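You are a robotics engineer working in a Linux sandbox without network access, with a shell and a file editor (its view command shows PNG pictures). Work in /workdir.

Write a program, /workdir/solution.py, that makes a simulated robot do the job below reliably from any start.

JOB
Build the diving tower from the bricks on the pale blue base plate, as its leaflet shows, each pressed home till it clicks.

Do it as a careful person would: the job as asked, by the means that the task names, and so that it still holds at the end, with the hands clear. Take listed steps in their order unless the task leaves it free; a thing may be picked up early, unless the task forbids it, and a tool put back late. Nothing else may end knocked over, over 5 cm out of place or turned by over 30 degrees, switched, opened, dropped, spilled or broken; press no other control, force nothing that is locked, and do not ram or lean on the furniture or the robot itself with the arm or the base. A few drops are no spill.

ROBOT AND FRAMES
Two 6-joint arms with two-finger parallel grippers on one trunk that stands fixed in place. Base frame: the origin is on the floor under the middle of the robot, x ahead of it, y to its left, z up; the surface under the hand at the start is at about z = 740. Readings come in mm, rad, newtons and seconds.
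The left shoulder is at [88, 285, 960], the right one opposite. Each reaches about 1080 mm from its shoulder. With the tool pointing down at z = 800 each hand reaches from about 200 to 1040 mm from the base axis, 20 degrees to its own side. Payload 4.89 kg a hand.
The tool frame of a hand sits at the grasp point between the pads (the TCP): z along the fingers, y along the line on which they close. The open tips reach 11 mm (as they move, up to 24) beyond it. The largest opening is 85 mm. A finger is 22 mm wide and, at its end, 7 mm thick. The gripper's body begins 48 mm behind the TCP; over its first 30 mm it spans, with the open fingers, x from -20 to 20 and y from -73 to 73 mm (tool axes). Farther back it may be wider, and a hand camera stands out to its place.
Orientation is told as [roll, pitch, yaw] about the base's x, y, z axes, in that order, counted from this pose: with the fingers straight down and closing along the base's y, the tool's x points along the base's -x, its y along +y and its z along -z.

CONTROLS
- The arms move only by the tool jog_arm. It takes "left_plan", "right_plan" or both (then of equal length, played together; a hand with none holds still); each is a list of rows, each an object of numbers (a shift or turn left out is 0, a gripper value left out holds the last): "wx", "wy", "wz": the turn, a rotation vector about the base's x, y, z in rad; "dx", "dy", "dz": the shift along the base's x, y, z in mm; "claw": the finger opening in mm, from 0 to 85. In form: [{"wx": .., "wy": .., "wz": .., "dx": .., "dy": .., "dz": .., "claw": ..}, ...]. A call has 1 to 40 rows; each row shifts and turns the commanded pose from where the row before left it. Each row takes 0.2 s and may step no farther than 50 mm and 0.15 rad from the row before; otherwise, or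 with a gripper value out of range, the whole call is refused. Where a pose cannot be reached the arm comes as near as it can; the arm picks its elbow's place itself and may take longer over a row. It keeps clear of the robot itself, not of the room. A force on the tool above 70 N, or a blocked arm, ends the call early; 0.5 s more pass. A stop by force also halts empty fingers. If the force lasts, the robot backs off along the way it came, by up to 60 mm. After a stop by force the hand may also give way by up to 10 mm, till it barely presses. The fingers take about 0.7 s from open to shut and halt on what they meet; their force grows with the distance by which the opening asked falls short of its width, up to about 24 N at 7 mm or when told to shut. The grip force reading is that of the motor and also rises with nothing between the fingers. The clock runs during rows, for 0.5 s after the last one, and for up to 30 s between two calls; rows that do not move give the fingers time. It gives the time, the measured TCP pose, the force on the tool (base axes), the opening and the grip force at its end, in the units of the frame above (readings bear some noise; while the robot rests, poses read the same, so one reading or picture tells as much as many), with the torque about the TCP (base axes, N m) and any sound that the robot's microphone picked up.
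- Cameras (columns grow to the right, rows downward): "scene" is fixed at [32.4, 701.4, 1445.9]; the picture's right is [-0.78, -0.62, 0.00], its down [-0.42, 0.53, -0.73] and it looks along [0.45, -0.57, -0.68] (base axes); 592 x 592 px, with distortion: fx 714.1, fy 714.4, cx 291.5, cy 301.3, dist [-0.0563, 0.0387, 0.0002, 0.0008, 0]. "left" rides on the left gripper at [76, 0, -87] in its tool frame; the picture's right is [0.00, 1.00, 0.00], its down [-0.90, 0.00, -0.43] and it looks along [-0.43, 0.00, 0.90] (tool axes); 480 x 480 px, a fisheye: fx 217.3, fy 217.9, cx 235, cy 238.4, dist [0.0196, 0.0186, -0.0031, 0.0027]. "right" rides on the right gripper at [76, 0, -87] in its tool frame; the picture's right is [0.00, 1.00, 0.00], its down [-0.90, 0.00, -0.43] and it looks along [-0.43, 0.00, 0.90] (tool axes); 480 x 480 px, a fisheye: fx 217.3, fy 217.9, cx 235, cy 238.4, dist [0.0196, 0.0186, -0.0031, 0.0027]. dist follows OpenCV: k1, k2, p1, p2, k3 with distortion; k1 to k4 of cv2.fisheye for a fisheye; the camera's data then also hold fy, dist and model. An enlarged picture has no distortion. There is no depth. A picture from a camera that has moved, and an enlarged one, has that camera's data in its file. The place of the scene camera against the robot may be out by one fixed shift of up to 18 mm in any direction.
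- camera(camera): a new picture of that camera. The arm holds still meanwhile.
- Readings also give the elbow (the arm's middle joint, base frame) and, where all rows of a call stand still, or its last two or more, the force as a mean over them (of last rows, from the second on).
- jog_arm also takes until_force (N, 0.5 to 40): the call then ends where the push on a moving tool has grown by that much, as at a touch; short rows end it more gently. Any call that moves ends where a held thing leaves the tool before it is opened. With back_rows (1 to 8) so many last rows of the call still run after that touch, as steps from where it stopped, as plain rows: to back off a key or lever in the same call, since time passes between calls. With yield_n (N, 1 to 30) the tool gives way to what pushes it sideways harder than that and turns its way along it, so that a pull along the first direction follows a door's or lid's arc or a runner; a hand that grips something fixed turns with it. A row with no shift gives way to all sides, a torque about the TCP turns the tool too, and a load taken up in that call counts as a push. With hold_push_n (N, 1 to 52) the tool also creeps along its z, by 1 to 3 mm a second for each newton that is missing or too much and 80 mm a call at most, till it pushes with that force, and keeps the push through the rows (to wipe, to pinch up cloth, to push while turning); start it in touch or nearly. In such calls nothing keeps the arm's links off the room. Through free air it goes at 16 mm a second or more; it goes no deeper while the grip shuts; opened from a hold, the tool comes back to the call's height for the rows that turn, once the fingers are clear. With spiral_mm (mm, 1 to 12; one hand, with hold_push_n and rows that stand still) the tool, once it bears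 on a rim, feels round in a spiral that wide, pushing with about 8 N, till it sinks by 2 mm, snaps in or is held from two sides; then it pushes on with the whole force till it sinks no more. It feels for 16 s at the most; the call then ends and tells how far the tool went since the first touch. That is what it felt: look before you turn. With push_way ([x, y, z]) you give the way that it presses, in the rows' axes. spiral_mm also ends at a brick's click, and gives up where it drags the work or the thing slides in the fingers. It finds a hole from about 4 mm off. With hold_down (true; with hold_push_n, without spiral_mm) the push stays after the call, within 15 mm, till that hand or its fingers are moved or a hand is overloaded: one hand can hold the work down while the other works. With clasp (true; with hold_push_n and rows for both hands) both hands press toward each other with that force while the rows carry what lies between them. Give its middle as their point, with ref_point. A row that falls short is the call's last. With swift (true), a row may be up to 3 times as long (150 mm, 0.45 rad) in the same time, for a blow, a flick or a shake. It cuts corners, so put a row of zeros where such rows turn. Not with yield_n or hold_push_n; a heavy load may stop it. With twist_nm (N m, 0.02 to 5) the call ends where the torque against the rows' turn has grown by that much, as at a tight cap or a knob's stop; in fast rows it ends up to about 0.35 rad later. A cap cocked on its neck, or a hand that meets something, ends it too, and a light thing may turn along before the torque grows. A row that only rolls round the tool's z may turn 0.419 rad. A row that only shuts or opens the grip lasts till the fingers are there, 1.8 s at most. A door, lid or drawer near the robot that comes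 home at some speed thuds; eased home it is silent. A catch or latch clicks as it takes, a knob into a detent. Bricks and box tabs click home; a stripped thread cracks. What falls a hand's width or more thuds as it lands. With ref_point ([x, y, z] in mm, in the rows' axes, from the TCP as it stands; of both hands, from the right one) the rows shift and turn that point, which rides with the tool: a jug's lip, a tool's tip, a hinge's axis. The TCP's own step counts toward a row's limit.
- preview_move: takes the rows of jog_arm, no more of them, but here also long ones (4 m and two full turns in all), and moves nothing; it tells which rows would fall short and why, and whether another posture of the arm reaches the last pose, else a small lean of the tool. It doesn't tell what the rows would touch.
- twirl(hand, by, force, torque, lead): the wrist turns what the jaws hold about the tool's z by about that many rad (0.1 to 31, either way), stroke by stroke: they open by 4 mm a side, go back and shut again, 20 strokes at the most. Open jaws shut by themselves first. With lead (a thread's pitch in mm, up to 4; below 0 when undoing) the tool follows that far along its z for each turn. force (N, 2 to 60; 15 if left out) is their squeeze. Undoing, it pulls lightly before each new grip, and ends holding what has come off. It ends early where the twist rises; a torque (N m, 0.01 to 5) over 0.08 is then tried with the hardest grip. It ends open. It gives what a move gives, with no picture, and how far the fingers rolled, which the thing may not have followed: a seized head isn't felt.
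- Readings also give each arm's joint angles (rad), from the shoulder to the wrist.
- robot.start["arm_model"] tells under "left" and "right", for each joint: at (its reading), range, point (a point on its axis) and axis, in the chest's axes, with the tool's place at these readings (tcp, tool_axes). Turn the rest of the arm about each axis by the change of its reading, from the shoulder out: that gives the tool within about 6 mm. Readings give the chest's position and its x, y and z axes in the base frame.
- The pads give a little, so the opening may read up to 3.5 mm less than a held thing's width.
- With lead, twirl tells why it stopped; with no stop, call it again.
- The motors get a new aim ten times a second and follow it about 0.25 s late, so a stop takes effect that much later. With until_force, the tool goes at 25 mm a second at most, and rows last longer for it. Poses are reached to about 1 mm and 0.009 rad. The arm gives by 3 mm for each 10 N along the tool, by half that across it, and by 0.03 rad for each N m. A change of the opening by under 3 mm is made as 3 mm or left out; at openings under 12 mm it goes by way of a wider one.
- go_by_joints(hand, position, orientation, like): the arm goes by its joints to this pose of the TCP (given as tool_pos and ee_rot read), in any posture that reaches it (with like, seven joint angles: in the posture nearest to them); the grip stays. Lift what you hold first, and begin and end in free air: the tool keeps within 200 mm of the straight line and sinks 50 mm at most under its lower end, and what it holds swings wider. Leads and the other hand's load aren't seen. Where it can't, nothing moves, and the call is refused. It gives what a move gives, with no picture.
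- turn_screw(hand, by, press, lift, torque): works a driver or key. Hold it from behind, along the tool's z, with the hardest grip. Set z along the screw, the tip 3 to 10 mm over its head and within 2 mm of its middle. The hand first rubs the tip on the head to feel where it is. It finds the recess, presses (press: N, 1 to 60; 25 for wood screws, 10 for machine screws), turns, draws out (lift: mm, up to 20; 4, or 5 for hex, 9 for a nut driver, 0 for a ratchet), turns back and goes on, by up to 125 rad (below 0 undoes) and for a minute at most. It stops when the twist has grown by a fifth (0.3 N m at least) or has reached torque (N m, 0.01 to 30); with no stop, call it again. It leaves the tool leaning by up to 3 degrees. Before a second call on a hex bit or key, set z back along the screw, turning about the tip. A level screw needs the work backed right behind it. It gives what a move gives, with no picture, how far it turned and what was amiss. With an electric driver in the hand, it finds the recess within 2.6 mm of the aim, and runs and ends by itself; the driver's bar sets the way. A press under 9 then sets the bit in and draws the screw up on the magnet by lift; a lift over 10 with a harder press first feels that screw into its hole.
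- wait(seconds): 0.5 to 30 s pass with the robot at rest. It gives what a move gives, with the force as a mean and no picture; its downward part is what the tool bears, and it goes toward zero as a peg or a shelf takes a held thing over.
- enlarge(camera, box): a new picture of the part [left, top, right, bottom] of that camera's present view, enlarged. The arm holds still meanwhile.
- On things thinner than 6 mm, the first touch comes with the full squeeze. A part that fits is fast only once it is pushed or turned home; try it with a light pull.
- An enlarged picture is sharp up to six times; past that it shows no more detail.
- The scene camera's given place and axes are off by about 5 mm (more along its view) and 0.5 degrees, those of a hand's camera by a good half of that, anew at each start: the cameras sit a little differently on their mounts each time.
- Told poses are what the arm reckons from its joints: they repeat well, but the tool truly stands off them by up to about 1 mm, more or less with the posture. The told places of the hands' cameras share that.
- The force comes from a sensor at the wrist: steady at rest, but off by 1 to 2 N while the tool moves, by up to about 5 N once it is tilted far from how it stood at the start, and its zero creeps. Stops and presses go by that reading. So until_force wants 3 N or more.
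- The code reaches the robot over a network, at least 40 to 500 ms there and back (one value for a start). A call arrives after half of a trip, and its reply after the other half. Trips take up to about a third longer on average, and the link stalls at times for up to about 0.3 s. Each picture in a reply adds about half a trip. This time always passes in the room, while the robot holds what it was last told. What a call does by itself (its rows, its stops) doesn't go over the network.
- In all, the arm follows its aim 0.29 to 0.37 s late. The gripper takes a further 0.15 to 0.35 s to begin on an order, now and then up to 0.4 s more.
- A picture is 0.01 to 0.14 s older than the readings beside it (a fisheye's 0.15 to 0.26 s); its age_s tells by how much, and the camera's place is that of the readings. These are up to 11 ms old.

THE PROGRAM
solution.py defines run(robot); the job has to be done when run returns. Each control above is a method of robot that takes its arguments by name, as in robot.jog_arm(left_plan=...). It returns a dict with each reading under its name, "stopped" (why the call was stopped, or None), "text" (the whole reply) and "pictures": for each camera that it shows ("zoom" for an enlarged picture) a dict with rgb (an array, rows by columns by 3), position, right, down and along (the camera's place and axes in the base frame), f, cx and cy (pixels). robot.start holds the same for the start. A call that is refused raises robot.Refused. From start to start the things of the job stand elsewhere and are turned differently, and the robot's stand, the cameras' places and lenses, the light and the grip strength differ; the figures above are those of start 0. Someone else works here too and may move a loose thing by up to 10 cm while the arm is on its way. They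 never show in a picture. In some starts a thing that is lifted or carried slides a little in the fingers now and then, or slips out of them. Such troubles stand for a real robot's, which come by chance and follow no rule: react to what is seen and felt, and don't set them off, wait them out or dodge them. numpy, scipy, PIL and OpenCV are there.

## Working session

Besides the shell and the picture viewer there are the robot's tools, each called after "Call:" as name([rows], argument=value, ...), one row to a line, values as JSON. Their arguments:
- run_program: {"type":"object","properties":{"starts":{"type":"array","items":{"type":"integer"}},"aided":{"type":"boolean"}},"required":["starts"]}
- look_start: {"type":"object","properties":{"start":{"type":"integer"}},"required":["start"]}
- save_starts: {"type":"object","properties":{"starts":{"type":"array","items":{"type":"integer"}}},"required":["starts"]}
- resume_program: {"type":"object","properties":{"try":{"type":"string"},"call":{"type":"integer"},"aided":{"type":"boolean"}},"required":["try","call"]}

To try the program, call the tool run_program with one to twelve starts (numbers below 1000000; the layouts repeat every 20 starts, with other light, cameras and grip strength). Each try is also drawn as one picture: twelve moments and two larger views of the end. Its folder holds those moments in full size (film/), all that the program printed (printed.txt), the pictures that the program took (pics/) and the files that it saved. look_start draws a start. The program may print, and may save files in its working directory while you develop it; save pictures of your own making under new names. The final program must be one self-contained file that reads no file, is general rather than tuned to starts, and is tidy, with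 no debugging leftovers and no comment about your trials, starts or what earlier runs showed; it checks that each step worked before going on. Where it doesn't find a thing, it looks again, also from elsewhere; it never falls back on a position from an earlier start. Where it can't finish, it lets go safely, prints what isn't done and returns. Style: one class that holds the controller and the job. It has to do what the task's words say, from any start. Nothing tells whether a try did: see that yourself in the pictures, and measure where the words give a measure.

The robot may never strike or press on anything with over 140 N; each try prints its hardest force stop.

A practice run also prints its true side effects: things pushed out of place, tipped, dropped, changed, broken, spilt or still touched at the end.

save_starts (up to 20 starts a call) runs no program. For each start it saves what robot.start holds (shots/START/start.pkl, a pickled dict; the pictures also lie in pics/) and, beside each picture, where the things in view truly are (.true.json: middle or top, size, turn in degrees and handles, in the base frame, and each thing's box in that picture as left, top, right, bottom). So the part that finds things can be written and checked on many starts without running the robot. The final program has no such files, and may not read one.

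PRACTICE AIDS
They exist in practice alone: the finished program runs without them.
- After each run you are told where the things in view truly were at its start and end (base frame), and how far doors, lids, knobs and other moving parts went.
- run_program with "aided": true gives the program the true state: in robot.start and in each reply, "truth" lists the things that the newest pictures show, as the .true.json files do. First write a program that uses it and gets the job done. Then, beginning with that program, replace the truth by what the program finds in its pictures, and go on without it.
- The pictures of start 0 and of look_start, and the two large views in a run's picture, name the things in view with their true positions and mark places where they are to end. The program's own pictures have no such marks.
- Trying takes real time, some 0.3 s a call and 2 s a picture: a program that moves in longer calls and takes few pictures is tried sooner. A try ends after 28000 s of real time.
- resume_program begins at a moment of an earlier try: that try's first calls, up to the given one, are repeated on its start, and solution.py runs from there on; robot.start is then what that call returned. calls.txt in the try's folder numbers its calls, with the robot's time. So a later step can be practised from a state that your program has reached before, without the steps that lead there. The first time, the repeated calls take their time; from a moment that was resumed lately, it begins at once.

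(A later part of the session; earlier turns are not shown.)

```bash
cd /workdir/dev; sed -n 1,430p part2.py
```

```text
# ---------------------------------------------------------------- controller and job

class TowerBuilder:
    """Works with one arm at a time. What goes wrong on the way raises RuntimeError and is tried anew."""

    def __init__(self, robot):
        start = robot.start
        self.robot, self.readings = robot, dict(start)
        self.base = {hand: np.add(start["arm_model"][hand]["point"][0], start["chest position"])[:2] for hand in SIDES}
        self.mount = {hand: inverse(self.pose(hand)) @ camera_pose(start["pictures"][hand]) for hand in SIDES}
        self.mount_score = dict.fromkeys(SIDES, 0.0)
        self.hand, self.parked = "left", set()
        self.plate = None           # The base plate's pose.
        self.built = frozenset()    # The steps that are done.
        self.loose = []             # The pieces that lie about.
        self.held = None            # The piece in the hand; its pose is in the hand's frame.
        self.offered = None         # A piece that stands on its seat and is yet to be checked.
        self.rejected = None        # The last piece that wouldn't go home where it stood.
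        self.lost = None            # A piece that has to be searched for.
        self.clicked, self.to_inspect = False, False
        self.setbacks, self.barred, self.vain_searches = [], [], 0

    @property
    def step(self):
        """The first of the leaflet's steps that isn't done, or None."""
        return next((index for index in range(len(STEPS)) if index not in self.built), None)

    def is_due(self, piece):
        return self.step is not None and (piece.colour, piece.shape) == STEPS[self.step][:2]

    def call(self, control, **arguments):
        """Works a control, keeps its readings and listens for pieces that click home or pop off."""
        reply = getattr(self.robot, control)(**arguments)
        self.readings.update(reply)
        for sound in re.findall("click|pop", str(reply.get("heard"))):
            self.clicked = sound == "click"
            self.to_inspect |= sound == "pop"
        return reply

    # ---- moving

    def pose(self, hand=None):
        hand = hand or self.hand
        return frame(self.readings[f"{hand}_tool_pos"], Rotation.from_euler("xyz", self.readings[f"{hand}_ee_rot"]).as_rotvec())

    def width(self):
        return float(np.clip(self.readings[f"{self.hand}_width"], 0, 85))

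    def load(self):
        return self.readings[f"{self.hand}_wrist_force"][2]

    def jog(self, rows, **options):
        """Plays rows and tells why they stopped early, if they did."""
        stopped = None
        while rows and not stopped:
            stopped = self.call("jog_arm", **{f"{self.hand}_plan": rows[:40]}, **options)["stopped"]
            rows = rows[40:]
        if self.held and "left the tool" in str(stopped):
            self.call("wait", seconds=1)
        if self.held and self.width() < 8:
            self.lose(self.give_up_held(), "slipped out of the fingers")
        return stopped

    def give_up_held(self):
        """The held piece as a loose one, at the place where the hand has it."""
        held, self.held = self.held, None
        return Record(colour=held.colour, shape=held.shape, pose=self.pose() @ held.pose, score=SURE)

    def set_opening(self, width):
        self.jog([{"claw": float(np.clip(width, 0, 85))}])

    def rows_through(self, goals, pace):
        rows, last = [], self.pose()
        for goal in goals:
            change = np.r_[goal[:3, 3] - last[:3, 3], turn_between(last, goal)]
            count = int(max(norm(change[:3]) / pace, norm(change[3:]) / 0.003 / pace)) + 1
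            rows += [dict(zip(("dx", "dy", "dz", "wx", "wy", "wz"), (change / count).tolist())) for _ in range(count)]
            last = goal
        return rows

    def move(self, *goals, claw=None, pace=48):
        """Goes straight from pose to pose through free air, and comes to rest."""
        rows = self.rows_through(goals, pace) + [{"dz": 0.0}]
        if claw is not None and abs(claw - self.width()) > 2:
            rows[0]["claw"] = float(min(claw, 85))
        stopped = self.jog(rows)
        if stopped:
            raise RuntimeError(f"the {self.hand} arm was stopped: {stopped}")

    def feel(self, *goals, pace=5):
        """Goes slowly from pose to pose till the hand meets something; tells how far it stayed short."""
        touched = self.jog(self.rows_through(goals, pace) + [{"dz": 0.0}], until_force=4.5)
        short = norm(self.pose()[:3, 3] - goals[-1][:3, 3])
        return short if touched or short > 3 else 0.0

    def wrist(self, hand, pose):
        """The wrist's distance from the arm's base, the arm's bearing, and the hand's turn against it."""
        way = apply(pose, (0, 0, WRIST))[:2] - self.base[hand]
        bearing = np.arctan2(way[1], way[0]) + SIDES[hand] * np.arcsin(min(WRIST_OFFSET / norm(way), 1))
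        return norm(way), bearing, wrap(heading(pose) - bearing)

    def strain(self, hand, pose):
        """What speaks against a pose for an arm. A leaning hand must leave the wrist's joints well over the table."""
        radius, bearing, twist = self.wrist(hand, pose)
        outward = pose[:2, 2] @ (np.cos(bearing), np.sin(bearing))
        lowest = apply(pose, (0, 0, WRIST))[2] + WRIST_LINK * min(0, outward / np.hypot(outward, pose[2, 2]))
        if not NEAR - 1 < radius < FAR or abs(twist) > TWIST or lowest < TABLE + 120 or self.is_barred(hand, pose):
            return np.inf
        return max(0, radius - 760, 380 - radius) / 15 + 3 * max(0, abs(twist) - 1.8) + max(0, TABLE + 160 - lowest) / 3

    def is_barred(self, hand, pose):
        return any(hand == arm and norm(other[:3, 3] - pose[:3, 3]) < 10 and norm(turn_between(other, pose)) < 0.12
                   for arm, other in self.barred)

    def reaches(self, hand, pose):
        """Whether an arm gets to a pose without meeting the robot itself. It is asked only while the other is parked."""
        if other_than(hand) in self.parked:
            at_work, self.hand = self.hand, hand
            rows = self.rows_through(self.route(pose, TABLE + 160)[1::2] + [lifted(pose, 50), pose], 1000)
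            self.hand = at_work
            if "last pose" in self.call("preview_move", **{f"{hand}_plan": rows})["text"]:
                self.barred.append((hand, pose))
        return not self.is_barred(hand, pose)

    def in_range(self, pose, farthest=FAR):
        """The pose, shifted into the range of the arm at work."""
        way = apply(pose, (0, 0, WRIST))[:2] - self.base[self.hand]
        return frame(np.r_[way * (np.clip(norm(way), NEAR, farthest) / norm(way) - 1), 0]) @ pose

    def route(self, goal, level):
        """Poses that lead from over the hand to over the goal, no lower than a level, within the wrist's turn."""
        ends = np.array([np.r_[pose[:2, 3], max(pose[2, 3], level), turn_between(spin(heading(pose)), pose),
                               self.wrist(self.hand, pose)[2]] for pose in (self.pose(), goal)])
        change = ends[1] - ends[0]
        count = int(max(norm(change[:3]) / 36, (norm(change[3:]) + norm(change[:2]) / 500) / 0.13)) + 2
        poses = [self.in_range(frame(v[:3], v[3:6])) for v in np.linspace(*ends, count)]
        return [pose @ spin(self.wrist(self.hand, pose)[1] + twist) for pose, twist in zip(poses, np.linspace(*ends[:, 6], count))]

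    def obstacles(self, pose, without=None):
        """What stands about. The leaflet is taken to begin just behind the board, or behind the place worked at."""
        things = [(piece_model(piece.shape), piece.pose) for piece in self.loose if piece is not without]
        if self.plate is not None:
            things += [(piece_model(STEPS[i][1]), self.plate @ seat(i)) for i in self.built]
            things.append((leaflet_model(), frame((max(self.plate[0, 3] + 170, pose[0, 3] + 28), self.plate[1, 3], TABLE))))
        return things

    def gap(self, pose, width, obstacles):
        """The narrowest gap round the hand and what it holds."""
        gap = clearance(gripper_model(round(width)), pose, obstacles)
        return min(gap, clearance(piece_model(self.held.shape), pose @ self.held.pose, obstacles)) if self.held else gap

    def travel(self, goal, claw=None):
        """Goes up, across as low as is safe, and down to the goal. Fingers that hold something stay shut."""
        claw = None if self.held else claw
        width = max(self.width(), claw or 0)
        obstacles = self.obstacles(max(self.pose(), goal, key=lambda pose: pose[0, 3])) + [(table_model(), frame((500, 0, TABLE)))]
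        route = self.route(goal, TABLE + 75)
        needs = np.array([next((h for h in range(0, 240, 12) if self.gap(lifted(pose, h), width, obstacles) > 14), 240) for pose in route])
        steps_away = abs(np.arange(len(route))[:, None] - np.arange(len(route)))
        route = [lifted(pose, h) for pose, h in zip(route, (needs - 20 * (steps_away - 2).clip(0)).max(1))]
        self.parked.discard(self.hand)
        if route[0][2, 3] > self.pose()[2, 3] + 2:
            self.move(route[0], pace=35)
        self.move(*route[1:], claw=claw)
        for _ in range(2):
            if norm(self.pose()[:3, 3] - goal[:3, 3]) > 3 and self.feel(goal, pace=20) > 6:
                self.move(lifted(self.pose(), 15), pace=15)
        if norm(self.pose()[:3, 3] - goal[:3, 3]) > 6:
            self.setbacks.append(goal)
            raise RuntimeError(f"the {self.hand} arm fell short of a pose")

    def park(self, hand):
        if hand not in self.parked:
            self.hand = hand
            self.travel(frame((self.base[hand][0] + 420, self.base[hand][1], TABLE + 560)), 85)
            self.parked.add(hand)

    def use(self, hand):
        """Sets an arm to work, with the other one out of its way."""
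        self.park(other_than(hand))
        self.hand = hand

    # ---- seeing

    def look(self, centre, radius):
        """An enlarged view of a place from the hand's camera."""
        hand, lens = self.pose(), self.robot.start["pictures"][self.hand]
        camera = hand @ self.mount[self.hand]
        ring = [(radius * np.cos(t), radius * np.sin(t), 0) for t in np.arange(8) * np.pi / 4]
        pixels = project(lens, camera, np.add(centre, ring))
        size = np.array(lens["rgb"].shape[1::-1])
        half = np.clip(np.ptp(pixels, axis=0).max() / 2, 25, 150)
        middle = np.clip((pixels.min(0) + pixels.max(0)) / 2, half, size - half)
        box = [int(v) for v in (*(middle - half), *(middle + half))]
        picture = self.call("enlarge", camera=self.hand, box=box)["pictures"]["zoom"]
        return make_view(picture, camera, moved_planes(hand, gripper_model(round(self.width())).sight))

    def calibrate(self):
        """Finds where the camera truly sits on the hand, from its view of the open fingers."""
        if self.mount_score[self.hand] > 0.8 or self.width() < 83:
            return
        hand = self.pose()
        view = self.look(apply(hand, (0, 0, 5)), 62)
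        view.blockers = []
        found = best_fit(view, pad_model(), [hand @ frame(shift) for shift in product((-6, 0, 6), repeat=3)],
                         reaches=(3, 2, 1.5, 1, 0.7, 0.5, 0.4, 0.3), slack=(8, 8, 8, 1e-3, 1e-3, 1e-3))
        if found.score > max(self.mount_score[self.hand], 0.5):
            self.mount[self.hand] = inverse(found.pose) @ hand @ self.mount[self.hand]
            self.mount_score[self.hand] = found.score

    def note(self, piece):
        """Enters a piece into the list of loose ones, unless something else has been seen better at its place."""
        centre = centre_of(piece)
        rivals = [other for other in self.loose if norm(centre_of(other) - centre) < 20]
        built_in = distance(apply(inverse(self.plate), [centre]), tower_model(self.built).solids)[0] < 1.5
        needed = (piece.colour, piece.shape) in self.needed()
        if needed and not built_in and all(piece.score > other.score - 0.05 for other in rivals):
            for other in rivals:
                self.strike_off(other)
            self.loose.append(piece)

    def strike_off(self, piece):
        self.loose = [other for other in self.loose if other is not piece]

    def lose(self, piece, trouble):
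        """Marks a piece as one that has to be searched for."""
        self.strike_off(piece)
        self.lost, self.offered = piece, None
        raise RuntimeError(f"the {piece.colour} {piece.shape} {trouble}")

    def accounted_for(self, points):
        """Which points lie at the studs of loose pieces that are known for sure."""
        studs = [apply(piece.pose, piece_model(piece.shape).studs)[:, :2] for piece in self.loose if piece.score >= SURE]
        return cKDTree(np.vstack(studs + [(0, 0)])).query(points[:, :2])[0] < 9

    def scan(self, centre, radius):
        """Looks over an area and takes a closer look at all studs in it that aren't accounted for."""
        built_on = apply(self.plate, tower_model(self.built).studs)
        for group in stud_groups(self.look(centre, radius), TABLE + 22, built_on):
            spot = group.points.mean(0)
            if self.accounted_for(group.points).mean() > 0.7 or abs(spot - centre).max() > radius + 40:
                continue
            view = self.look(spot, 45 + norm(group.points - spot).max() / 2)
            near = [other for other in stud_groups(view, TABLE + 22, built_on) if norm(other.points - spot).min() < 20]
            piece = recognise(view, near[0] if near else group)
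            if piece and piece.score < SURE:
                piece = max(piece, self.identify(view, piece), key=lambda found: found.score)
            if piece:
                self.note(piece)

    def spots(self, centre, radius):
        """Free places on which a piece may lie: on the table and on top of what is built."""
        steps = np.arange(-radius, radius, 2.5)
        ground = np.array(list(product(centre[0] + steps, centre[1] + steps, (self.plate[2, 3] - 3,))))
        studs = apply(self.plate, tower_model(self.built).studs)
        spots = [ground[distance(apply(inverse(self.plate), ground + (0, 0, 6)), piece_model("base plate").body) > 0]]
        for level in np.unique(tower_model(self.built).studs[:, 2]):
            tops = studs[tower_model(self.built).studs[:, 2] == level]
            near = cKDTree(tops[:, :2]).query(ground[:, :2])[0] < 12
            spots.append(ground[near] + (0, 0, level + 3))
        spots = np.vstack(spots)
        return spots[~self.accounted_for(spots)]

    def tower(self):
        """The solids of the base plate and of what is built on it."""
        return moved_planes(self.plate, tower_model(self.built).body)

    def identify(self, view, piece):
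        """What truly lies where a piece seems to, whichever way up. Missing shapes get the benefit of the doubt."""
        kinds = sorted({step[:2] for step in STEPS if step[0] == piece.colour})
        fits = [hunt(view, *kind, self.spots(centre_of(piece), 25), self.tower(), piece.pose) for kind in kinds]
        return max(fits, key=lambda found: found.score + 0.1 * ((found.colour, found.shape) in self.missing()))

    def scan_closely(self, centre, radius):
        """Searches an area for the outlines of the missing pieces, whichever way up they lie."""
        view = self.look(centre, radius)
        for colour, shape in self.missing():
            spots = self.spots(centre, radius)
            for _ in range(2):
                guess = hunt(view, colour, shape, spots, self.tower())
                if guess.score < 0.27:
                    break
                piece = self.identify(self.look(centre_of(guess), piece_model(shape).size[0] / 2 + 30), guess)
                if piece.score >= SURE:
                    self.note(piece)
                    break
                spots = spots[norm((spots - centre_of(guess))[:, :2]) > 30]

    def examine(self, piece):
        """Measures a loose piece from above, with a good view of its studs or its underside."""
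        model, centre, options = piece_model(piece.shape), centre_of(piece), []
        for turn in np.arange(12) * np.pi / 6:
            pose = self.in_range(frame(centre, (0, 0, turn)) @ frame((-20, 0, 75)), FAR - 10)
            camera = pose @ self.mount[self.hand]
            ray = (centre - camera[:3, 3]) / norm(centre - camera[:3, 3])
            in_the_way = moved_planes(pose, gripper_model(85).sight) + self.tower()
            covered = hidden(apply(piece.pose, model.skin), camera[:3, 3], in_the_way).mean()
            poor_view = 100 * covered - 40 * abs(ray @ piece.pose[:3, 2]) - 40 * ray @ camera[:3, 2]
            options.append(Record(pose=pose, cost=self.strain(self.hand, pose) + self.misgivings(pose) + poor_view))
        best = cheapest(options, lambda option: crowding(self.gap(option.pose, 85, self.obstacles(option.pose))),
                        lambda option: self.reaches(self.hand, option.pose))
        if best:
            self.travel(best.pose, 85)
            self.strike_off(piece)
            view = self.look(centre, model.size[0] / 2 + 25)
            found = hunt(view, piece.colour, piece.shape, self.spots(centre, 20), self.tower(), piece.pose)
            if found.score < SURE:
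                self.setbacks.append(best.pose)
                self.lose(piece, "isn't where it was last seen")
            piece.pose = found.pose
            self.loose.append(piece)

    def overlook(self, x, y, turn=0.0, height=290, hand=None):
        """Brings a camera high over a place: that of the nearer arm, unless one is named or holds a piece."""
        if not self.held:
            self.use(hand or ("left" if y >= 0 else "right"))
        self.travel(self.in_range(frame((x, y, TABLE + height), (0, 0, turn)), 800), 85)
        self.calibrate()

    def search_plate(self):
        """Finds the base plate, first near where it was or in front of the robot."""
        x, y = (520, 40) if self.plate is None else self.plate[:2, 3]
        for dx, dy in ((0, 0), (180, 0), (0, 200), (0, -200), (180, 200), (180, -200), (-160, 100), (-160, -100)):
            self.overlook(x + dx + 20, y + dy)
            for ahead in (0, 110, -110):
                found = find_plate(self.look((x + dx + ahead, y + dy, TABLE + 15), 170), self.built)
                if found.score > 0.25:
                    found = find_plate(self.look(found.pose[:3, 3], 105), self.built)
                if found.score > 0.5:
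                    flipped = self.plate is not None and not self.built and found.pose[:3, 0] @ self.plate[:3, 0] < 0
                    self.plate = found.pose @ spin(np.pi * flipped)
                    return
        self.vain_searches += 1
        raise RuntimeError("the base plate isn't to be seen")

    def needed(self):
        return Counter(step[:2] for index, step in enumerate(STEPS) if index not in self.built)

    def missing(self):
        """The colours and shapes that are still needed and not known to lie anywhere."""
        return self.needed() - Counter((piece.colour, piece.shape) for piece in self.loose)

    def survey(self):
        """Looks over the table round the base plate, from one place after another, till all pieces are found."""
        x, y = self.plate[:2, 3]
        for dx, turn, lanes in ((20, 0, (130, 400, -130, -400)), (70, 0.4, (-520, -260, 0, 260, 520)), (-40, -0.4, (400, 130, -130, -400))):
            for dy in lanes:
                if not self.missing():
                    return
                self.overlook(x + dx, y + dy, turn, 260)
                for scan, ahead in product((self.scan, self.scan_closely) if turn else (self.scan,), (-110, 125)):
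                    if self.missing():
                        scan((x + ahead, y + dy, TABLE + 15), 165)
        self.vain_searches += bool(self.missing())

    def measure(self, piece, pose):
        """The piece's pose, if it is seen about where it is thought to be."""
        model = piece_model(piece.shape)
        view = self.look(apply(pose, model.centre), model.size[0] / 2 + 18)
        if any(piece is other for other in self.loose):
            view.blockers += self.tower()
        found = best_fit(view, model, rocked(pose, model, 0.15), enough=0.68)
        if found.score < 0.65:
            guesses = [nudged(view, model, lifted(guess, height)) for guess in rocked(pose, model, 0.3) for height in (0, -6, 6)]
            found = best_fit(view, model, [found.pose] + guesses, enough=0.68)
        if found.score < (0.5 if piece is self.held else SURE) or norm(turn_between(pose, found.pose)) > 0.8:
            return None
        if apart(model, found.pose, pose) > 2 and colour_of(view, model, found.pose) == "blue":
            return None
        return climb_grid(view, model, found).pose if found.score < 0.68 else found.pose

    def track(self, piece):
        """Looks whether a loose piece still lies where it did, and tells how far it has moved."""
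        before, pose = piece.pose, self.measure(piece, piece.pose)
        if pose is None:
            self.lose(piece, "isn't where it was last seen")
        piece.pose = pose
        return apart(piece_model(piece.shape), before, pose)

    def search_near(self, place):
        """Searches round a place, from two sides if need be."""
        for turn in (0.0, -0.9 * SIDES[self.hand]):
            if self.missing():
                self.overlook(*place[:2], turn, 240, self.hand)
            for scan, (dx, dy) in product((self.scan, self.scan_closely), ((0, 0), (-70, -80), (-70, 80), (70, -80), (70, 80))):
                if self.missing():
                    scan((place[0] + dx, place[1] + dy, TABLE + 15), 125)

    def track_held(self):
        """Measures how the piece sits between the fingers. One that isn't seen to sit well is laid down again."""
        hand = self.pose()
        pose = self.measure(self.held, hand @ self.held.pose)
        if pose is not None:
            self.held.pose = inverse(hand) @ pose
        if pose is None or abs(self.width() - self.held.grip.width) > 3.5:
            self.held.doubts += 1
            raise RuntimeError(f"the {self.held.colour} {self.held.shape} isn't seen to sit well in the hand")

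    def measure_tower(self, blockers=(), thorough=True):
        """Measures the base plate with what is built on it, and tells whether it is seen about where it was."""
        model = tower_model(self.built)
        view = self.look(apply(self.plate, seat(self.step)[:3, 3] * (0.6, 0.6, 0.5)), 85)
        options = dict(slack=(10, 10, 4, 0.015, 0.015, 0.2), blockers=blockers)
        found = fit(view, model, nudged(view, model, self.plate, blockers), **options)
        if found.score < 0.55:
            guesses = [nudged(view, model, lifted(self.plate, height) @ spin(turn), blockers)
                       for height, turn in product((0, -4, 4), (0, -0.04, 0.04, -0.08, 0.08))]
            found = best_fit(view, model, [found.pose] + guesses, enough=0.6, **options)
        if thorough or apart(piece_model("base plate"), found.pose, self.plate) > 3:
            found = climb_grid(view, model, found, **options)
        if found.score < 0.45 or apart(piece_model("base plate"), found.pose, self.plate, axes=2) > 6:
            return False
        self.plate = found.pose
        return True

    def track_tower(self, shape, pose, thorough=False):
        """Keeps track of the tower while a piece of some shape, at some pose, hides a part of it."""
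        if not self.measure_tower(moved_planes(pose, piece_model(shape).solids), thorough):
            self.search_plate()
            raise RuntimeError("the base plate wasn't where it was last seen")

    # ---- planning

    def misgivings(self, pose):
        """What speaks against a pose of the hand because much the same has failed before."""
        return sum(20 for tried in self.setbacks
                   if norm(tried[:3, 3] - pose[:3, 3]) < 10 and abs(tried[:3, 1] @ pose[:3, 1]) > 0.9)
```

```bash
cd /workdir/dev; sed -n 431,861p part2.py
```

```text
    def best_setting(self, hand, grip, width, index, obstacles, check=None):
        """The best way round to put a piece on its seat, held with the hand at a pose in the piece's frame."""
        options = []
        for turn in symmetries(STEPS[index][1]):
            pose = self.plate @ seat(index) @ turn @ grip
            off_centre = norm(apply(turn @ grip, (0, 0, -tip_reach(width)))[:2] - bearing_point(index)[:2])
            options.append(Record(turn=turn, pose=pose, cost=self.strain(hand, pose) + 0.5 * off_centre))
        gripper = gripper_model(round(width + 4))
        return cheapest(options, lambda option: crowding(min(clearance(gripper, lifted(option.pose, height), obstacles) for height in (0, 20))), check)

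    def choose_end(self):
        """The base plate is the same from both ends; the tower goes to the one that suits the arms."""
        def cost(plate):
            self.plate, total = plate, 0.0
            for index, step in enumerate(STEPS):
                obstacles = self.obstacles(plate) + [(piece_model(STEPS[i][1]), plate @ seat(i)) for i in range(index)]
                for hand in SIDES:
                    options = [Record(grip=grip, cost=grip.cost) for grip in grips(step[1]) if grip.cost < 10]
                    best = cheapest(options, lambda option: getattr(
                        self.best_setting(hand, option.grip.pose, option.grip.width, index, obstacles), "cost", np.inf))
                    total += min(best.cost, 60) if best else 60
            return total

        self.plate = min((self.plate, self.plate @ spin(np.pi)), key=cost)

    def best_take(self, pieces, onward=True, scant=False):
        """The best of all ways to pick up one of some pieces. One that leads on to the seat is much preferred."""
        def to_seat(option, obstacles):
            setting = onward and option.grip.rest is None and self.best_setting(
                option.hand, option.grip.pose, option.grip.width, self.step, obstacles)
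            return min(setting.cost, 80) if setting else 80 + 0.5 * norm(option.grip.pose[:2, 3])

        def surcharge(option):
            obstacles, costs = self.obstacles(option.pose, option.piece), {}
            for margin in (14, 9, 5):
                gripper = gripper_model(round(option.grip.width + margin))
                leeway = (0.12 * gripper.skin[:, 2]).clip(0, 10)
                sunk = TABLE - (apply(option.pose, gripper.skin)[:, 2] - leeway).min()
                cost = crowding(clearance(gripper, option.pose, obstacles)) + 14 - margin + 3 * max(0, sunk)
                cost += min(crowding(clearance(gripper, option.pose, [(piece_model("base plate"), self.plate)])), 70)
                costs[option.grip.width + margin] = cost if sunk < 7 else np.inf
            option.opening = min(costs, key=costs.get)
            if np.isinf(costs[option.opening]):
                return np.inf
            gripper = gripper_model(round(option.opening))
            narrows = 0.5 * crowding(min(clearance(gripper, pose, obstacles) for pose in way_round(option.pose)))
            at_seat = to_seat(option, self.obstacles(self.plate, option.piece)) - to_seat(option, ())
            return costs[option.opening] + narrows + at_seat

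        options = []
        for piece in pieces:
            for grip, hand in product(holds(piece, scant), SIDES):
                option = Record(piece=piece, hand=hand, grip=grip, pose=piece.pose @ grip.pose)
                option.cost = grip.cost + self.strain(hand, option.pose) + 3 * (hand != self.hand) + self.misgivings(option.pose)
                if np.isfinite(option.cost):
                    option.cost += to_seat(option, ()) + 0.6 * abs(wrap(heading(option.pose) - heading(self.pose(hand))))
                    options.append(option)
        return cheapest(options, surcharge, lambda option: self.reaches(option.hand, option.pose))

    def neighbours(self, piece, within):
        """The loose pieces that lie within some distance of a piece, the nearest first."""
        gaps = [(clearance(piece_model(piece.shape), piece.pose, [(piece_model(other.shape), other.pose)]), other)
                for other in self.loose if other is not piece]
        return [other for gap, other in sorted(gaps, key=lambda pair: pair[0]) if gap < within]

    def wanted(self):
        """The pieces of which one is to be picked up next: a stray one on the base plate, else those of the step."""
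        strays = [piece for piece in self.loose if (abs(apply(inverse(self.plate), centre_of(piece))[:2]) < (90, 58)).all()]
        return strays[:1] or list(filter(self.is_due, self.loose))

    def plan(self):
        """How to pick up a wanted piece, or else a neighbour that is in its way."""
        wanted = self.wanted()
        choices = [wanted] + [[piece] for piece in self.neighbours(wanted[0], 25)]
        plans = (self.best_take(pieces, self.is_due(pieces[0])) for pieces in choices)
        return next(filter(None, plans), None) or self.best_take(wanted, onward=False, scant=True)

    def best_push(self, piece):
        """The best way to push a piece into the open with the shut fingertips."""
        model, centre = piece_model(piece.shape), centre_of(piece)
        obstacles = self.obstacles(piece.pose, piece) + [(piece_model("base plate"), self.plate)]

        def surcharge(option):
            shifts = [frame(share * option.way) for share in np.linspace(0, 1, 7)]
            gaps = [clearance(model, shift @ piece.pose, obstacles) for shift in shifts]
            if min(gaps) < min(gaps[0], 0) - 2:
                return np.inf
            path = [shift @ option.pose for shift in shifts] + way_round(option.pose)
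            return crowding(min(clearance(gripper_model(0), pose, obstacles) for pose in path)) + 50 - gaps[-1]

        options = []
        for angle in heading(self.plate) + np.arange(16) * np.pi / 8:
            ahead = frame(centre, (0, 0, angle))
            behind, _, bottom = apply(inverse(ahead) @ piece.pose, model.skin).min(0)
            way = 60 * ahead[:3, 0]
            awkward = sum(min(self.strain(hand, frame(centre + way + (0, 0, 20))), 20) for hand in SIDES)
            for hand, aside, quarter in product(SIDES, (0, -8, 8), range(4)):
                pose = ahead @ frame((behind - 15, aside, bottom + 3 + tip_reach(0)), (0, 0, quarter * np.pi / 2))
                cost = self.strain(hand, pose) + self.strain(hand, frame(way) @ pose) + self.misgivings(pose)
                options.append(Record(hand=hand, pose=pose, way=way, cost=cost + awkward + abs(aside)))
        return cheapest(options, surcharge, lambda option: self.reaches(option.hand, option.pose))

    # ---- handling

    def fetch(self):
        """Goes to the next piece and, if it still lies as the plan has it, picks it up."""
        if not self.wanted():
            self.survey()
            return
        plan = self.plan()
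        if plan is None:
            self.push_clear(self.wanted()[0])
            return
        piece = plan.piece
        if plan.hand != self.hand:
            self.use(plan.hand)
            return
        self.setbacks.append(plan.pose)
        if plan.grip.rest is None:
            self.travel(backed(plan.pose, 65), plan.opening)
            self.track(piece)
        else:
            self.examine(piece)
        self.setbacks.pop()
        if self.is_due(piece) and piece is not self.rejected and self.off_seat(piece, self.step)[0] < 3:
            self.strike_off(piece)
            self.offered, self.clicked = piece, False
            return
        for other in self.neighbours(piece, 35):
            pose = self.measure(other, other.pose)
            other.pose = other.pose if pose is None else pose
        plan = self.plan()
        if plan and plan.piece is piece and plan.hand == self.hand:
            self.setbacks.append(plan.pose)
            self.travel(backed(plan.pose, 32), plan.opening)
            if plan.grip.rest is not None or self.track(piece) < 4:
                self.take(piece, plan.grip, plan.opening)
            self.setbacks.pop()

    def take(self, piece, grip, opening):
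        """Lowers the fingers beside a piece and lifts it. Where there is no room beside a flat one, they take its studs."""
        goal, model = piece.pose @ grip.pose, piece_model(piece.shape)
        short = self.feel(backed(goal, 26), backed(goal, 5))
        short = short + 5 if short > 3 else self.feel(goal, pace=2.5)
        if short > 7:
            self.move(backed(self.pose(), 40), pace=20)
            self.lose(piece, "has something beside it that the fingers met")
        if short > 1.5 and model.size[2] == PLATE and grip.rest is None:
            self.move(lifted(self.pose(), 2.5))
        self.set_opening(0)
        by_studs = 3.5 < grip.width - self.width() < 9
        if abs(self.width() - grip.width) > 3.5 and not by_studs:
            self.set_opening(opening)
            self.move(backed(self.pose(), 40), pace=20)
            self.lose(piece, "wasn't caught by the fingers")
        self.strike_off(piece)
        self.held = Record(colour=piece.colour, shape=piece.shape, pose=inverse(self.pose()) @ piece.pose, grip=grip,
                           doubts=2 * by_studs)
        self.clicked = False
        self.lift_off()
        if grip.rest is None and not by_studs:
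            self.track_held()

    def lift_off(self):
        """Lifts the held piece. From under a diving board it is first drawn out sideways."""
        start, obstacles = lifted(self.pose(), 6), self.obstacles(self.pose())

        def narrows(shift):
            way = [frame(share * shift) @ start for share in (0.33, 0.67, 1)]
            return min(self.gap(pose, self.width(), obstacles) for pose in way + [lifted(way[-1], h) for h in range(10, 90, 10)])

        shift = np.zeros(3)
        if narrows(shift) < 1:
            shift = max([shift] + [45 * spin(k * np.pi / 8)[:3, 0] for k in range(16)], key=narrows)
            self.feel(start, frame(shift) @ start)
        self.move(frame(shift + (0, 0, 29)) @ start, pace=15)

    def push_clear(self, piece):
        """Takes a close look at a piece that seems beyond gripping and, if it is, pushes it into the open."""
        self.examine(piece)
        if self.plan():
            return
        push = self.best_push(piece)
        if push is None:
            self.lose(piece, "can be neither gripped nor pushed")
        self.use(push.hand)
        self.setbacks.append(push.pose)
        self.travel(lifted(push.pose, 35), 0)
        if self.feel(push.pose) > 1.5:
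            self.move(lifted(self.pose(), 2.5))
        self.feel(frame(push.way) @ self.pose())
        self.move(frame(-0.1 * push.way) @ self.pose(), lifted(self.pose(), 35), pace=15)
        self.strike_off(piece)
        self.lost = piece

    def release(self):
        """Lets go, draws the hand back and gives the piece as it was left."""
        piece = self.give_up_held()
        self.set_opening(self.width() + 5)
        self.move(backed(self.pose(), 12), lifted(backed(self.pose(), 12), 28), pace=14)
        return piece

    def leads_on(self, pose):
        """Whether the held piece, laid down from a pose of the hand, settles upright or can be turned further."""
        piece = Record(shape=self.held.shape, pose=pose @ self.held.pose)
        if tilt_of(piece.pose) < np.arctan2(*piece_model(piece.shape).size[1:]):
            return True
        take = self.best_take([piece], onward=False)
        return take is not None and (take.grip.rest is None or take.grip.turn > 0)

    def free_spot(self, rest, check):
        """The hand's pose that lays the held piece in a pose of rest near the base plate, within reach of both arms."""
        options = []
        for dx, dy, turn in product(range(-90, 91, 45), range(-280, 281, 40), np.arange(12) * np.pi / 6):
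            place = frame(self.plate[:3, 3] + (dx, dy, 0), (0, 0, turn))
            pose = place @ rest @ inverse(self.held.pose)
            both = sum(min(self.strain(hand, frame(place[:3, 3] + (0, 0, 30))), 40) for hand in SIDES)
            options.append(Record(pose=pose, cost=self.strain(self.hand, pose) + both + max(0, abs(dy) - 130) / 10))
        obstacles = self.obstacles(self.plate) + [(piece_model("base plate"), self.plate)]
        return cheapest(options, lambda option: 0.5 * crowding(self.gap(option.pose, self.width() + 14, obstacles) / 3 - 3),
                        lambda option: self.reaches(self.hand, option.pose) and check(option.pose))

    def put_aside(self):
        """Lays the held piece down as its grip has it, or else with the hand upright."""
        rest = np.eye(4) if self.held.grip.rest is None else self.held.grip.rest
        spot = (self.free_spot(rest, self.leads_on)
                or self.free_spot(laid(piece_model(self.held.shape), self.held.pose), lambda pose: True))
        if spot is None:
            raise RuntimeError("there is no free spot to lay a piece on")
        self.travel(lifted(spot.pose, 35))
        self.feel(lifted(spot.pose, 4))
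        self.feel(lifted(spot.pose, -9), pace=2)
        sure = self.held.grip.rest is None and not self.held.doubts
        piece = self.release()
        if sure and tilt_of(piece.pose) < 0.2:
            self.note(piece)
        else:
            self.lost = piece

    def press(self, forces):
        """From a touch, pushes straight down, harder and harder till it clicks or the grip slides, and takes the load off."""
        touch = self.pose()[2, 3]
        for force in forces:
            if self.clicked or touch - self.pose()[2, 3] > 6:
                break
            x, y, z = self.readings[f"{self.hand}_wrist_force"]
            row = {"dx": x / STIFFNESS / 6, "dy": y / STIFFNESS / 6, "dz": -float(np.clip((force - z) / STIFFNESS + 1, 1, 9)) / 3}
            if self.jog([row] * 3 + [{"dz": 0.0}]):
                break
        for _ in range(4):
            x, y, z = self.readings[f"{self.hand}_wrist_force"]
            if z > 5:
                self.jog([{"dx": x / STIFFNESS / 6, "dy": y / STIFFNESS / 6, "dz": (z - 2) / STIFFNESS / 2.4}] * 2)

    def line_up(self, over_seat):
        """Brings the held piece to just over its seat, as exactly as the arm's smallest steps allow."""
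        corners = piece_model(self.held.shape).corners * (1, 1, 0)
        for number in range(7):
            self.track_held()
            self.track_tower(self.held.shape, self.pose() @ self.held.pose)
            hand, goal = self.pose(), over_seat(8)
            errors = (apply(goal @ self.held.pose, corners) - apply(hand @ self.held.pose, corners))[:, :2]
            turn = turn_between(hand, goal)
            if norm(errors).max() < 0.5 + 0.06 * number and norm(turn) < 0.02:
                return
            turn[abs(turn) < 0.007] = 0
            middle = apply(hand @ self.held.pose, (0, 0, 0))
            shift = np.r_[errors.mean(0) * (0.7 if norm(errors.mean(0)) < 1.5 else 1), goal[2, 3] - hand[2, 3]]
            self.move(frame(middle + shift, turn) @ frame(-middle) @ hand, pace=10)

    def place(self):
        """Brings the held piece over its seat, presses it on as far as the grip allows, and lets go."""
        index, obstacles = self.step, self.obstacles(self.plate)
        due = self.is_due(self.held) and self.held.grip.rest is None and self.held.doubts < 2
        setting = due and self.best_setting(self.hand, inverse(self.held.pose), self.width(), index, obstacles,
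                                            lambda option: self.reaches(self.hand, option.pose))
        if not setting:
            self.put_aside()
            return

        def over_seat(height):
            return lifted(self.plate @ seat(index) @ setting.turn @ inverse(self.held.pose), height)

        height = next((h for h in range(25, 130, 10) if self.gap(over_seat(h), self.width(), obstacles) > 12), 130)
        self.travel(over_seat(height))
        self.track_held()
        self.track_tower(self.held.shape, self.pose() @ self.held.pose, thorough=True)
        if norm(over_seat(height)[:3, 3] - self.pose()[:3, 3]) > 10:
            return
        if self.feel(over_seat(height), over_seat(8), pace=10) > 3:
            self.held.doubts += 1
            self.move(lifted(self.pose(), 20), pace=15)
            raise RuntimeError("the hand met something on its way to the seat")
        self.line_up(over_seat)
        tips = apply(over_seat(0), gripper_model(round(self.width())).tips)
        on_studs = tips[:, 2].min() < self.plate[2, 3] + PLATE + STUD + 0.5
        off_centre = norm(apply(inverse(self.plate @ seat(index)), tips.mean(0))[:2] - bearing_point(index)[:2]) > 12
        self.feel(lifted(self.pose(), -9), pace=2)
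        self.press((12,) if on_studs or off_centre else (22, 34))
        self.offered = self.release()

    def press_from_above(self):
        """Presses the step's piece home with the shut fingertips."""
        index, options = self.step, []
        model = piece_model(STEPS[index][1])
        top = np.r_[model.studs[0, 0] if STEPS[index][1] == "slope" else bearing_point(index)[0], 0, model.studs[0, 2] + tip_reach(0)]
        for hand, quarter in product(SIDES, range(4)):
            pose = self.plate @ seat(index) @ frame(top) @ spin(quarter * np.pi / 2)
            turn = abs(wrap(heading(pose) - heading(self.pose(hand))))
            options.append(Record(hand=hand, pose=pose, cost=self.strain(hand, pose) + 20 * (hand != self.hand) + turn))
        obstacles = self.obstacles(self.plate)
        best = cheapest(options, lambda option: crowding(clearance(gripper_model(0), option.pose, obstacles)),
                        lambda option: self.reaches(option.hand, option.pose))
        if best is None:
            return
        self.use(best.hand)
        self.travel(lifted(best.pose, 25), 0)
        self.feel(lifted(best.pose, 7))
        self.feel(lifted(best.pose, -2), pace=2.5)
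        self.press((22, 34, 44, 51))
        self.move(lifted(self.pose(), 15), pace=15)
        self.travel(lifted(best.pose, 45), 40)

    def off_seat(self, piece, index):
        """How far a piece lies aside of a step's seat, and how far it stands proud."""
        model, homes = piece_model(piece.shape), [self.plate @ seat(index) @ turn for turn in symmetries(piece.shape)]
        home = min(homes, key=lambda pose: apart(model, pose, piece.pose))
        return apart(model, home, piece.pose, axes=2), (centre_of(piece) - apply(home, model.centre))[2]

    def misfit(self, piece):
        """Measures a piece that was set on against the tower."""
        pose = self.measure(piece, piece.pose)
        if pose is None:
            self.travel(self.in_range(lifted(self.pose(), 50)), 60)
            pose = self.measure(piece, piece.pose)
        if pose is None:
            self.lose(piece, "isn't on its seat")
        piece.pose = pose
        self.track_tower(piece.shape, pose)
        return self.off_seat(piece, self.step)

    def check_seat(self):
        """Sees whether the piece that was set on sits home; if not, presses it again or takes it for a loose one."""
        piece = self.offered
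        aside, proud = self.misfit(piece)
        for _ in range(2):
            if aside < 2.5 and proud < 6.5 and not (self.clicked and proud < 2):
                self.press_from_above()
                aside, proud = self.misfit(piece)
                if proud > 2.5:
                    break
        self.offered = None
        if aside < 2.5 and proud < 2:
            print(f"The {piece.colour} {piece.shape}", "is home." if self.clicked else "sits flush, but no click was heard.")
            self.built |= {self.step}
            self.to_inspect |= self.step is None
        else:
            self.loose.append(piece)
            self.rejected = piece

    def still_seated(self, index):
        """Whether a step's piece is seen on its seat, from one side or another."""
        piece = Record(colour=STEPS[index][0], shape=STEPS[index][1], pose=self.plate @ seat(index))
        for turn in (0, -0.9, 0.9):
            self.overlook(*piece.pose[:2, 3], turn, 150, self.hand)
            pose = self.measure(piece, piece.pose)
            if pose is not None and apart(piece_model(piece.shape), pose, piece.pose) < 8:
                return True
        return False

    def inspect(self):
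        """Looks whether the top piece of each stack is still in place. One that isn't is due again."""
        for index in sorted(self.built, reverse=True):
            covered = any(STEPS[other][2:4] == STEPS[index][2:4] for other in self.built if other > index)
            if not covered and not self.still_seated(index):
                print("The {} {} has come off.".format(*STEPS[index][:2]))
                self.built -= {index}
        self.to_inspect = False

    def recover(self):
        """Finds a piece that has got away, after making sure of the base plate, which may have been pushed."""
        piece, self.lost = self.lost, None
        self.overlook(*self.plate[:2, 3], 0, 220, self.hand)
        if not self.measure_tower():
            self.search_plate()
        self.search_near(centre_of(piece))
        self.survey()

    # ---- the job

    def advance(self):
        if self.plate is None:
            self.search_plate()
            self.survey()
            self.choose_end()
        elif self.lost:
            self.recover()
        elif self.offered:
            self.check_seat()
        elif self.held:
            self.place()
        elif self.to_inspect:
            self.inspect()
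        else:
            self.fetch()

    def build(self):
        rounds = Counter()
        while (self.step is not None or self.to_inspect) and rounds[self.step] < 60 and self.vain_searches < 4:
            rounds[self.step] += 1
            try:
                self.advance()
            except (RuntimeError, self.robot.Refused) as trouble:
                print(f"Trying anew: {trouble}.")
        self.withdraw()
        left = ", ".join("{} {}".format(*step[:2]) for index, step in enumerate(STEPS) if index not in self.built)
        print(f"Not done; still to be set on: {left}." if left else "The diving tower is built.")

    def withdraw(self):
        """Lays down what is still held and takes both hands away."""
        for hand in (self.hand, *SIDES):
            try:
                if self.held:
                    self.put_aside()
                self.park(hand)
            except (RuntimeError, self.robot.Refused) as trouble:
                print(f"On the way back: {trouble}.")


def run(robot):
    TowerBuilder(robot).build()
```

```bash
cd /workdir/dev; cat dbg.py; cat vw.py; cat t19.py; ls ../runs/020_start69
```

```text
# ======== development logging (not part of the final file)
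import time as _time, pickle as _pickle
_log = open('log.txt', 'w', buffering=1); _print = print
def print(*a, **k):
    _print(*a, file=_log)
    if a and not str(a[0]).startswith(' ') and 'is home' not in ' '.join(map(str, a)) and 'test drop' not in str(a[0]) and len(_D.said) < 14 or 'built' in str(a[0]) or 'Not done' in str(a[0]): _print(' '.join(map(str, a))[:90]); _D.said.append(1)
np.set_printoptions(precision=1, suppress=True, linewidth=200)
_D = Record(n=0, views=[], t0=_time.time(), truth=None, last=None, said=[])
def _p(pose): return f"{pose[:3,3]} h{np.degrees(heading(pose)):.1f} t{np.degrees(tilt_of(pose)):.1f}"
_jog = TowerBuilder.jog
def _jog2(self, rows, **o):
    r = _jog(self, rows, **o); R = self.readings
    print(f"   jog {R['time']:.0f} {self.hand[0]} n{len(rows)} {'uf' if list(o)==['until_force'] else o or ''} {_p(self.pose())} F{np.array(R[self.hand+'_wrist_force'])} w{R[self.hand+'_width']}", ('TOUCH' if 'as much as was asked' in str(r) else 'STOP '+str(r)) if r else '', 'HEARD '+str(R.pop('heard')) if R.get('heard') else '')
    return r
TowerBuilder.jog = _jog2
_look = TowerBuilder.look
def _look2(self, c, r):
    _D.b = self; v = _look(self, c, r); _D.n += 1; v.n = _D.n; _D.last = v
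    return v
TowerBuilder.look = _look2
_mv = make_view
def make_view(picture, camera, blockers=()):
    v = _mv(picture, camera, blockers)
    with open('views.pkl', 'ab') as f:
        _pickle.dump(dict(n=_D.n + 1, pic={k: x for k, x in picture.items() if k != 'rgb'}, camera=camera, blockers=blockers, truth=_D.b.readings.get('truth'), built=_D.b.built, plate=_D.b.plate, loose=[vars(p) for p in _D.b.loose]), f)
    return v
def _wrap(name, show):
    f = getattr(TowerBuilder, name)
    def g(self, *a, **k):
        t = _time.process_time(); r = f(self, *a, **k)
        s = show(self, r, *a, **k)
        if s: print(f" {name} #{_D.n} ({_time.process_time()-t:.1f}s): {s}")
        return r
    setattr(TowerBuilder, name, g)
_bf = best_fit
def best_fit(view, model, guesses, **o):
    r = _bf(view, model, guesses, **o); view.best = r.score; return r
_fit = fit
def fit(view, model, pose, **o):
    r = _fit(view, model, pose, **o); view.top = max(getattr(view, 'top', 0), r.score); return r
_wrap('calibrate', lambda s, r: f"{s.hand} {s.mount[s.hand][:3,3]} {s.mount_score[s.hand]:.2f}")
_wrap('note', lambda s, r, p: f"{p.colour} {p.shape} {_p(p.pose)} {getattr(p,'score',0):.2f}")
_wrap('search_plate', lambda s, r: f"{_p(s.plate)} {_D.last.top:.2f}")
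_wrap('choose_end', lambda s, r: _p(s.plate))
_wrap('survey', lambda s, r: f"missing {dict(s.missing())} loose {len(s.loose)}")
_wrap('measure', lambda s, r, p, pose: f"{p.colour} {p.shape} {_D.last.top:.2f} " + ('NONE ' + _p(pose) if r is None else f"{_p(r)} moved {apart(piece_model(p.shape), r, pose):.2f}"))
_wrap('track_held', lambda s, r: f"{_p(s.held.pose)}")
def _tt(s, r, *cover, thorough=False):
    e = ''
    if cover and s.step is not None:
        m = piece_model(cover[0]); home = min((s.plate @ seat(s.step) @ t for t in symmetries(cover[0])), key=lambda o: apart(m, o, cover[1])); d = inverse(home) @ cover[1]
        e = f" OFF {d[0,3]:.2f} {d[1,3]:.2f} {d[2,3]:.2f} rot {np.degrees(turn_between(np.eye(4), d))} apart {apart(m, home, cover[1], 2):.2f}"
    return f"{_D.last.top:.2f} {_p(s.plate)}{e}"
_wrap('track_tower', _tt)
_wrap('measure_tower', lambda s, r, *a: None if a else f'{r} {_D.last.top:.2f} {_p(s.plate)}')
_wrap('best_push', lambda s, r, p: 'NONE' if r is None else f"{r.hand} {_p(r.pose)} way {r.way} cost {r.cost:.1f}")
_wrap('plan', lambda s, r: 'NONE' if r is None else f"{r.piece.colour} {r.piece.shape} {r.hand} grip {_p(r.grip.pose)} open {r.opening} cost {r.cost:.1f}")
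for _n in ('put_aside', 'press_from_above', 'search_near', 'examine', 'inspect'): _wrap(_n, lambda s, r, *a: 'done')
_wrap('build', lambda s, r: f"real {_time.time()-_D.t0:.0f} sim {s.readings['time']}")

_press0 = TowerBuilder.press
def _press1(self, forces):
    e = 'top'
    if self.held:
        m = piece_model(self.held.shape); pose = self.pose() @ self.held.pose
        home = min((self.plate @ seat(self.step) @ t for t in symmetries(self.held.shape)), key=lambda o: apart(m, o, pose)); d = inverse(home) @ pose
        e = f"{d[0,3]:.2f} {d[1,3]:.2f} {d[2,3]:.2f} " + ' '.join(f'{v:.2f}' for v in np.degrees(turn_between(np.eye(4), d))) + f" tip {-self.held.pose[2,3]-tip_reach(self.width()):.1f}"
    z = self.pose()[2, 3]; _press0(self, forces)
    print(f"  PRESS {self.step} {e} sank {z - self.pose()[2, 3]:.1f} click {self.clicked}")
TowerBuilder.press = _press1
_upd = TowerBuilder.search_near
def _sn(self, place):
    for k in range(1):
        t = self.robot.camera(camera='scene').get('truth') or []
        print('  TRUTH', [(x['name'].replace('two-by-', '')[:14], x['centre'], x['yaw'], x['tilt']) for x in t if 'two-by' in x['name'] and norm(np.array(x['centre'][:2]) - place[:2]) < 160], 'lost at', place)
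    return _upd(self, place)
TowerBuilder.search_near = _sn

_hunt = hunt
def hunt(view, colour, shape, spots, bl, hint=None):
    t = _time.process_time(); r = _hunt(view, colour, shape, spots, bl, hint)
    print(f" hunt #{_D.n} ({_time.process_time()-t:.1f}s) {colour} {shape} spots {len(spots)} {r.score:.2f}", '' if r.pose is None else f"{centre_of(r)} up {r.pose[2,:3]} z {r.pose[:3,2]}")
    return r
_wrap('reaches', lambda s, r, hand, pose: None if r else f"NO {hand} {_p(pose)}")
import pickle, glob, sys, numpy as np, cv2
from PIL import Image
sys.path.insert(0, '/workdir/dev')
def load(run):
    out = []
    with open(f'/workdir/runs/{run}/views.pkl', 'rb') as f:
        while True:
            try: out.append(pickle.load(f))
            except EOFError: break
    files = sorted(glob.glob(f'/workdir/runs/{run}/pics/*_zoom.png'), key=lambda p: int(p.split('/')[-1].split('_')[0]))
    for m, p in zip(out, files): m['file'] = p
    return {m['n']: m for m in out}
def view(S, m):
    pic = dict(m['pic'], rgb=np.array(Image.open(m['file']).convert('RGB')))
    return S.make_view(pic, m['camera'], m['blockers'])
def draw(S, v, items, scale=1):
    img = cv2.resize(v.rgb, None, fx=scale, fy=scale).copy()
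    for model, pose, *c in items:
        e = S.visible_edges(v, model, pose, ())
        for p in v.pixels(S.apply(pose, e[:, :3])) * scale:
            cv2.circle(img, (int(round(p[0])), int(round(p[1]))), 1, c[0] if c else (255, 0, 255), -1)
    return img
def save(imgs, cols, size=520, name='/workdir/dev/m.png'):
    imgs = [cv2.resize(i, (size, size), interpolation=cv2.INTER_AREA) for i in imgs]
    while len(imgs) % cols: imgs.append(np.zeros_like(imgs[0]))
    Image.fromarray(np.vstack([np.hstack(imgs[i:i + cols]) for i in range(0, len(imgs), cols)])).save(name)
import glob,re,numpy as np, vw, sol as S, sol4 as O
n=0;diff=[]
for d in sorted(glob.glob('/workdir/runs/01[34567]_*')):
    run=d.split('/')[-1]
    try: V=vw.load(run); L=open(d+'/log.txt').read()
    except Exception: continue
    for m in re.finditer(r' note #(\d+) \S+ (\w+) (slope|\S+ \w+) \[(.*?)\] h(\S+) t(\S+) (\S+)',L):
        k=int(m[1])
        if float(m[6])>8 or m[7]=='0.60' or k not in V or 'file' not in V[k]: continue
        v=vw.view(S,V[k]); model=S.piece_model(m[3]); pose=S.frame(np.array(m[4].split(),float),(0,0,np.radians(float(m[5]))))
        a,b=O.colour_of(v,model,pose),S.colour_of(v,model,pose); n+=1
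        if a!=b or b!=m[2]: diff.append((run,k,m[2],m[3],a,b))
print(n,diff)
calls.txt
film
film.png
log.txt
pics
printed.txt
solution.py
views.pkl
```

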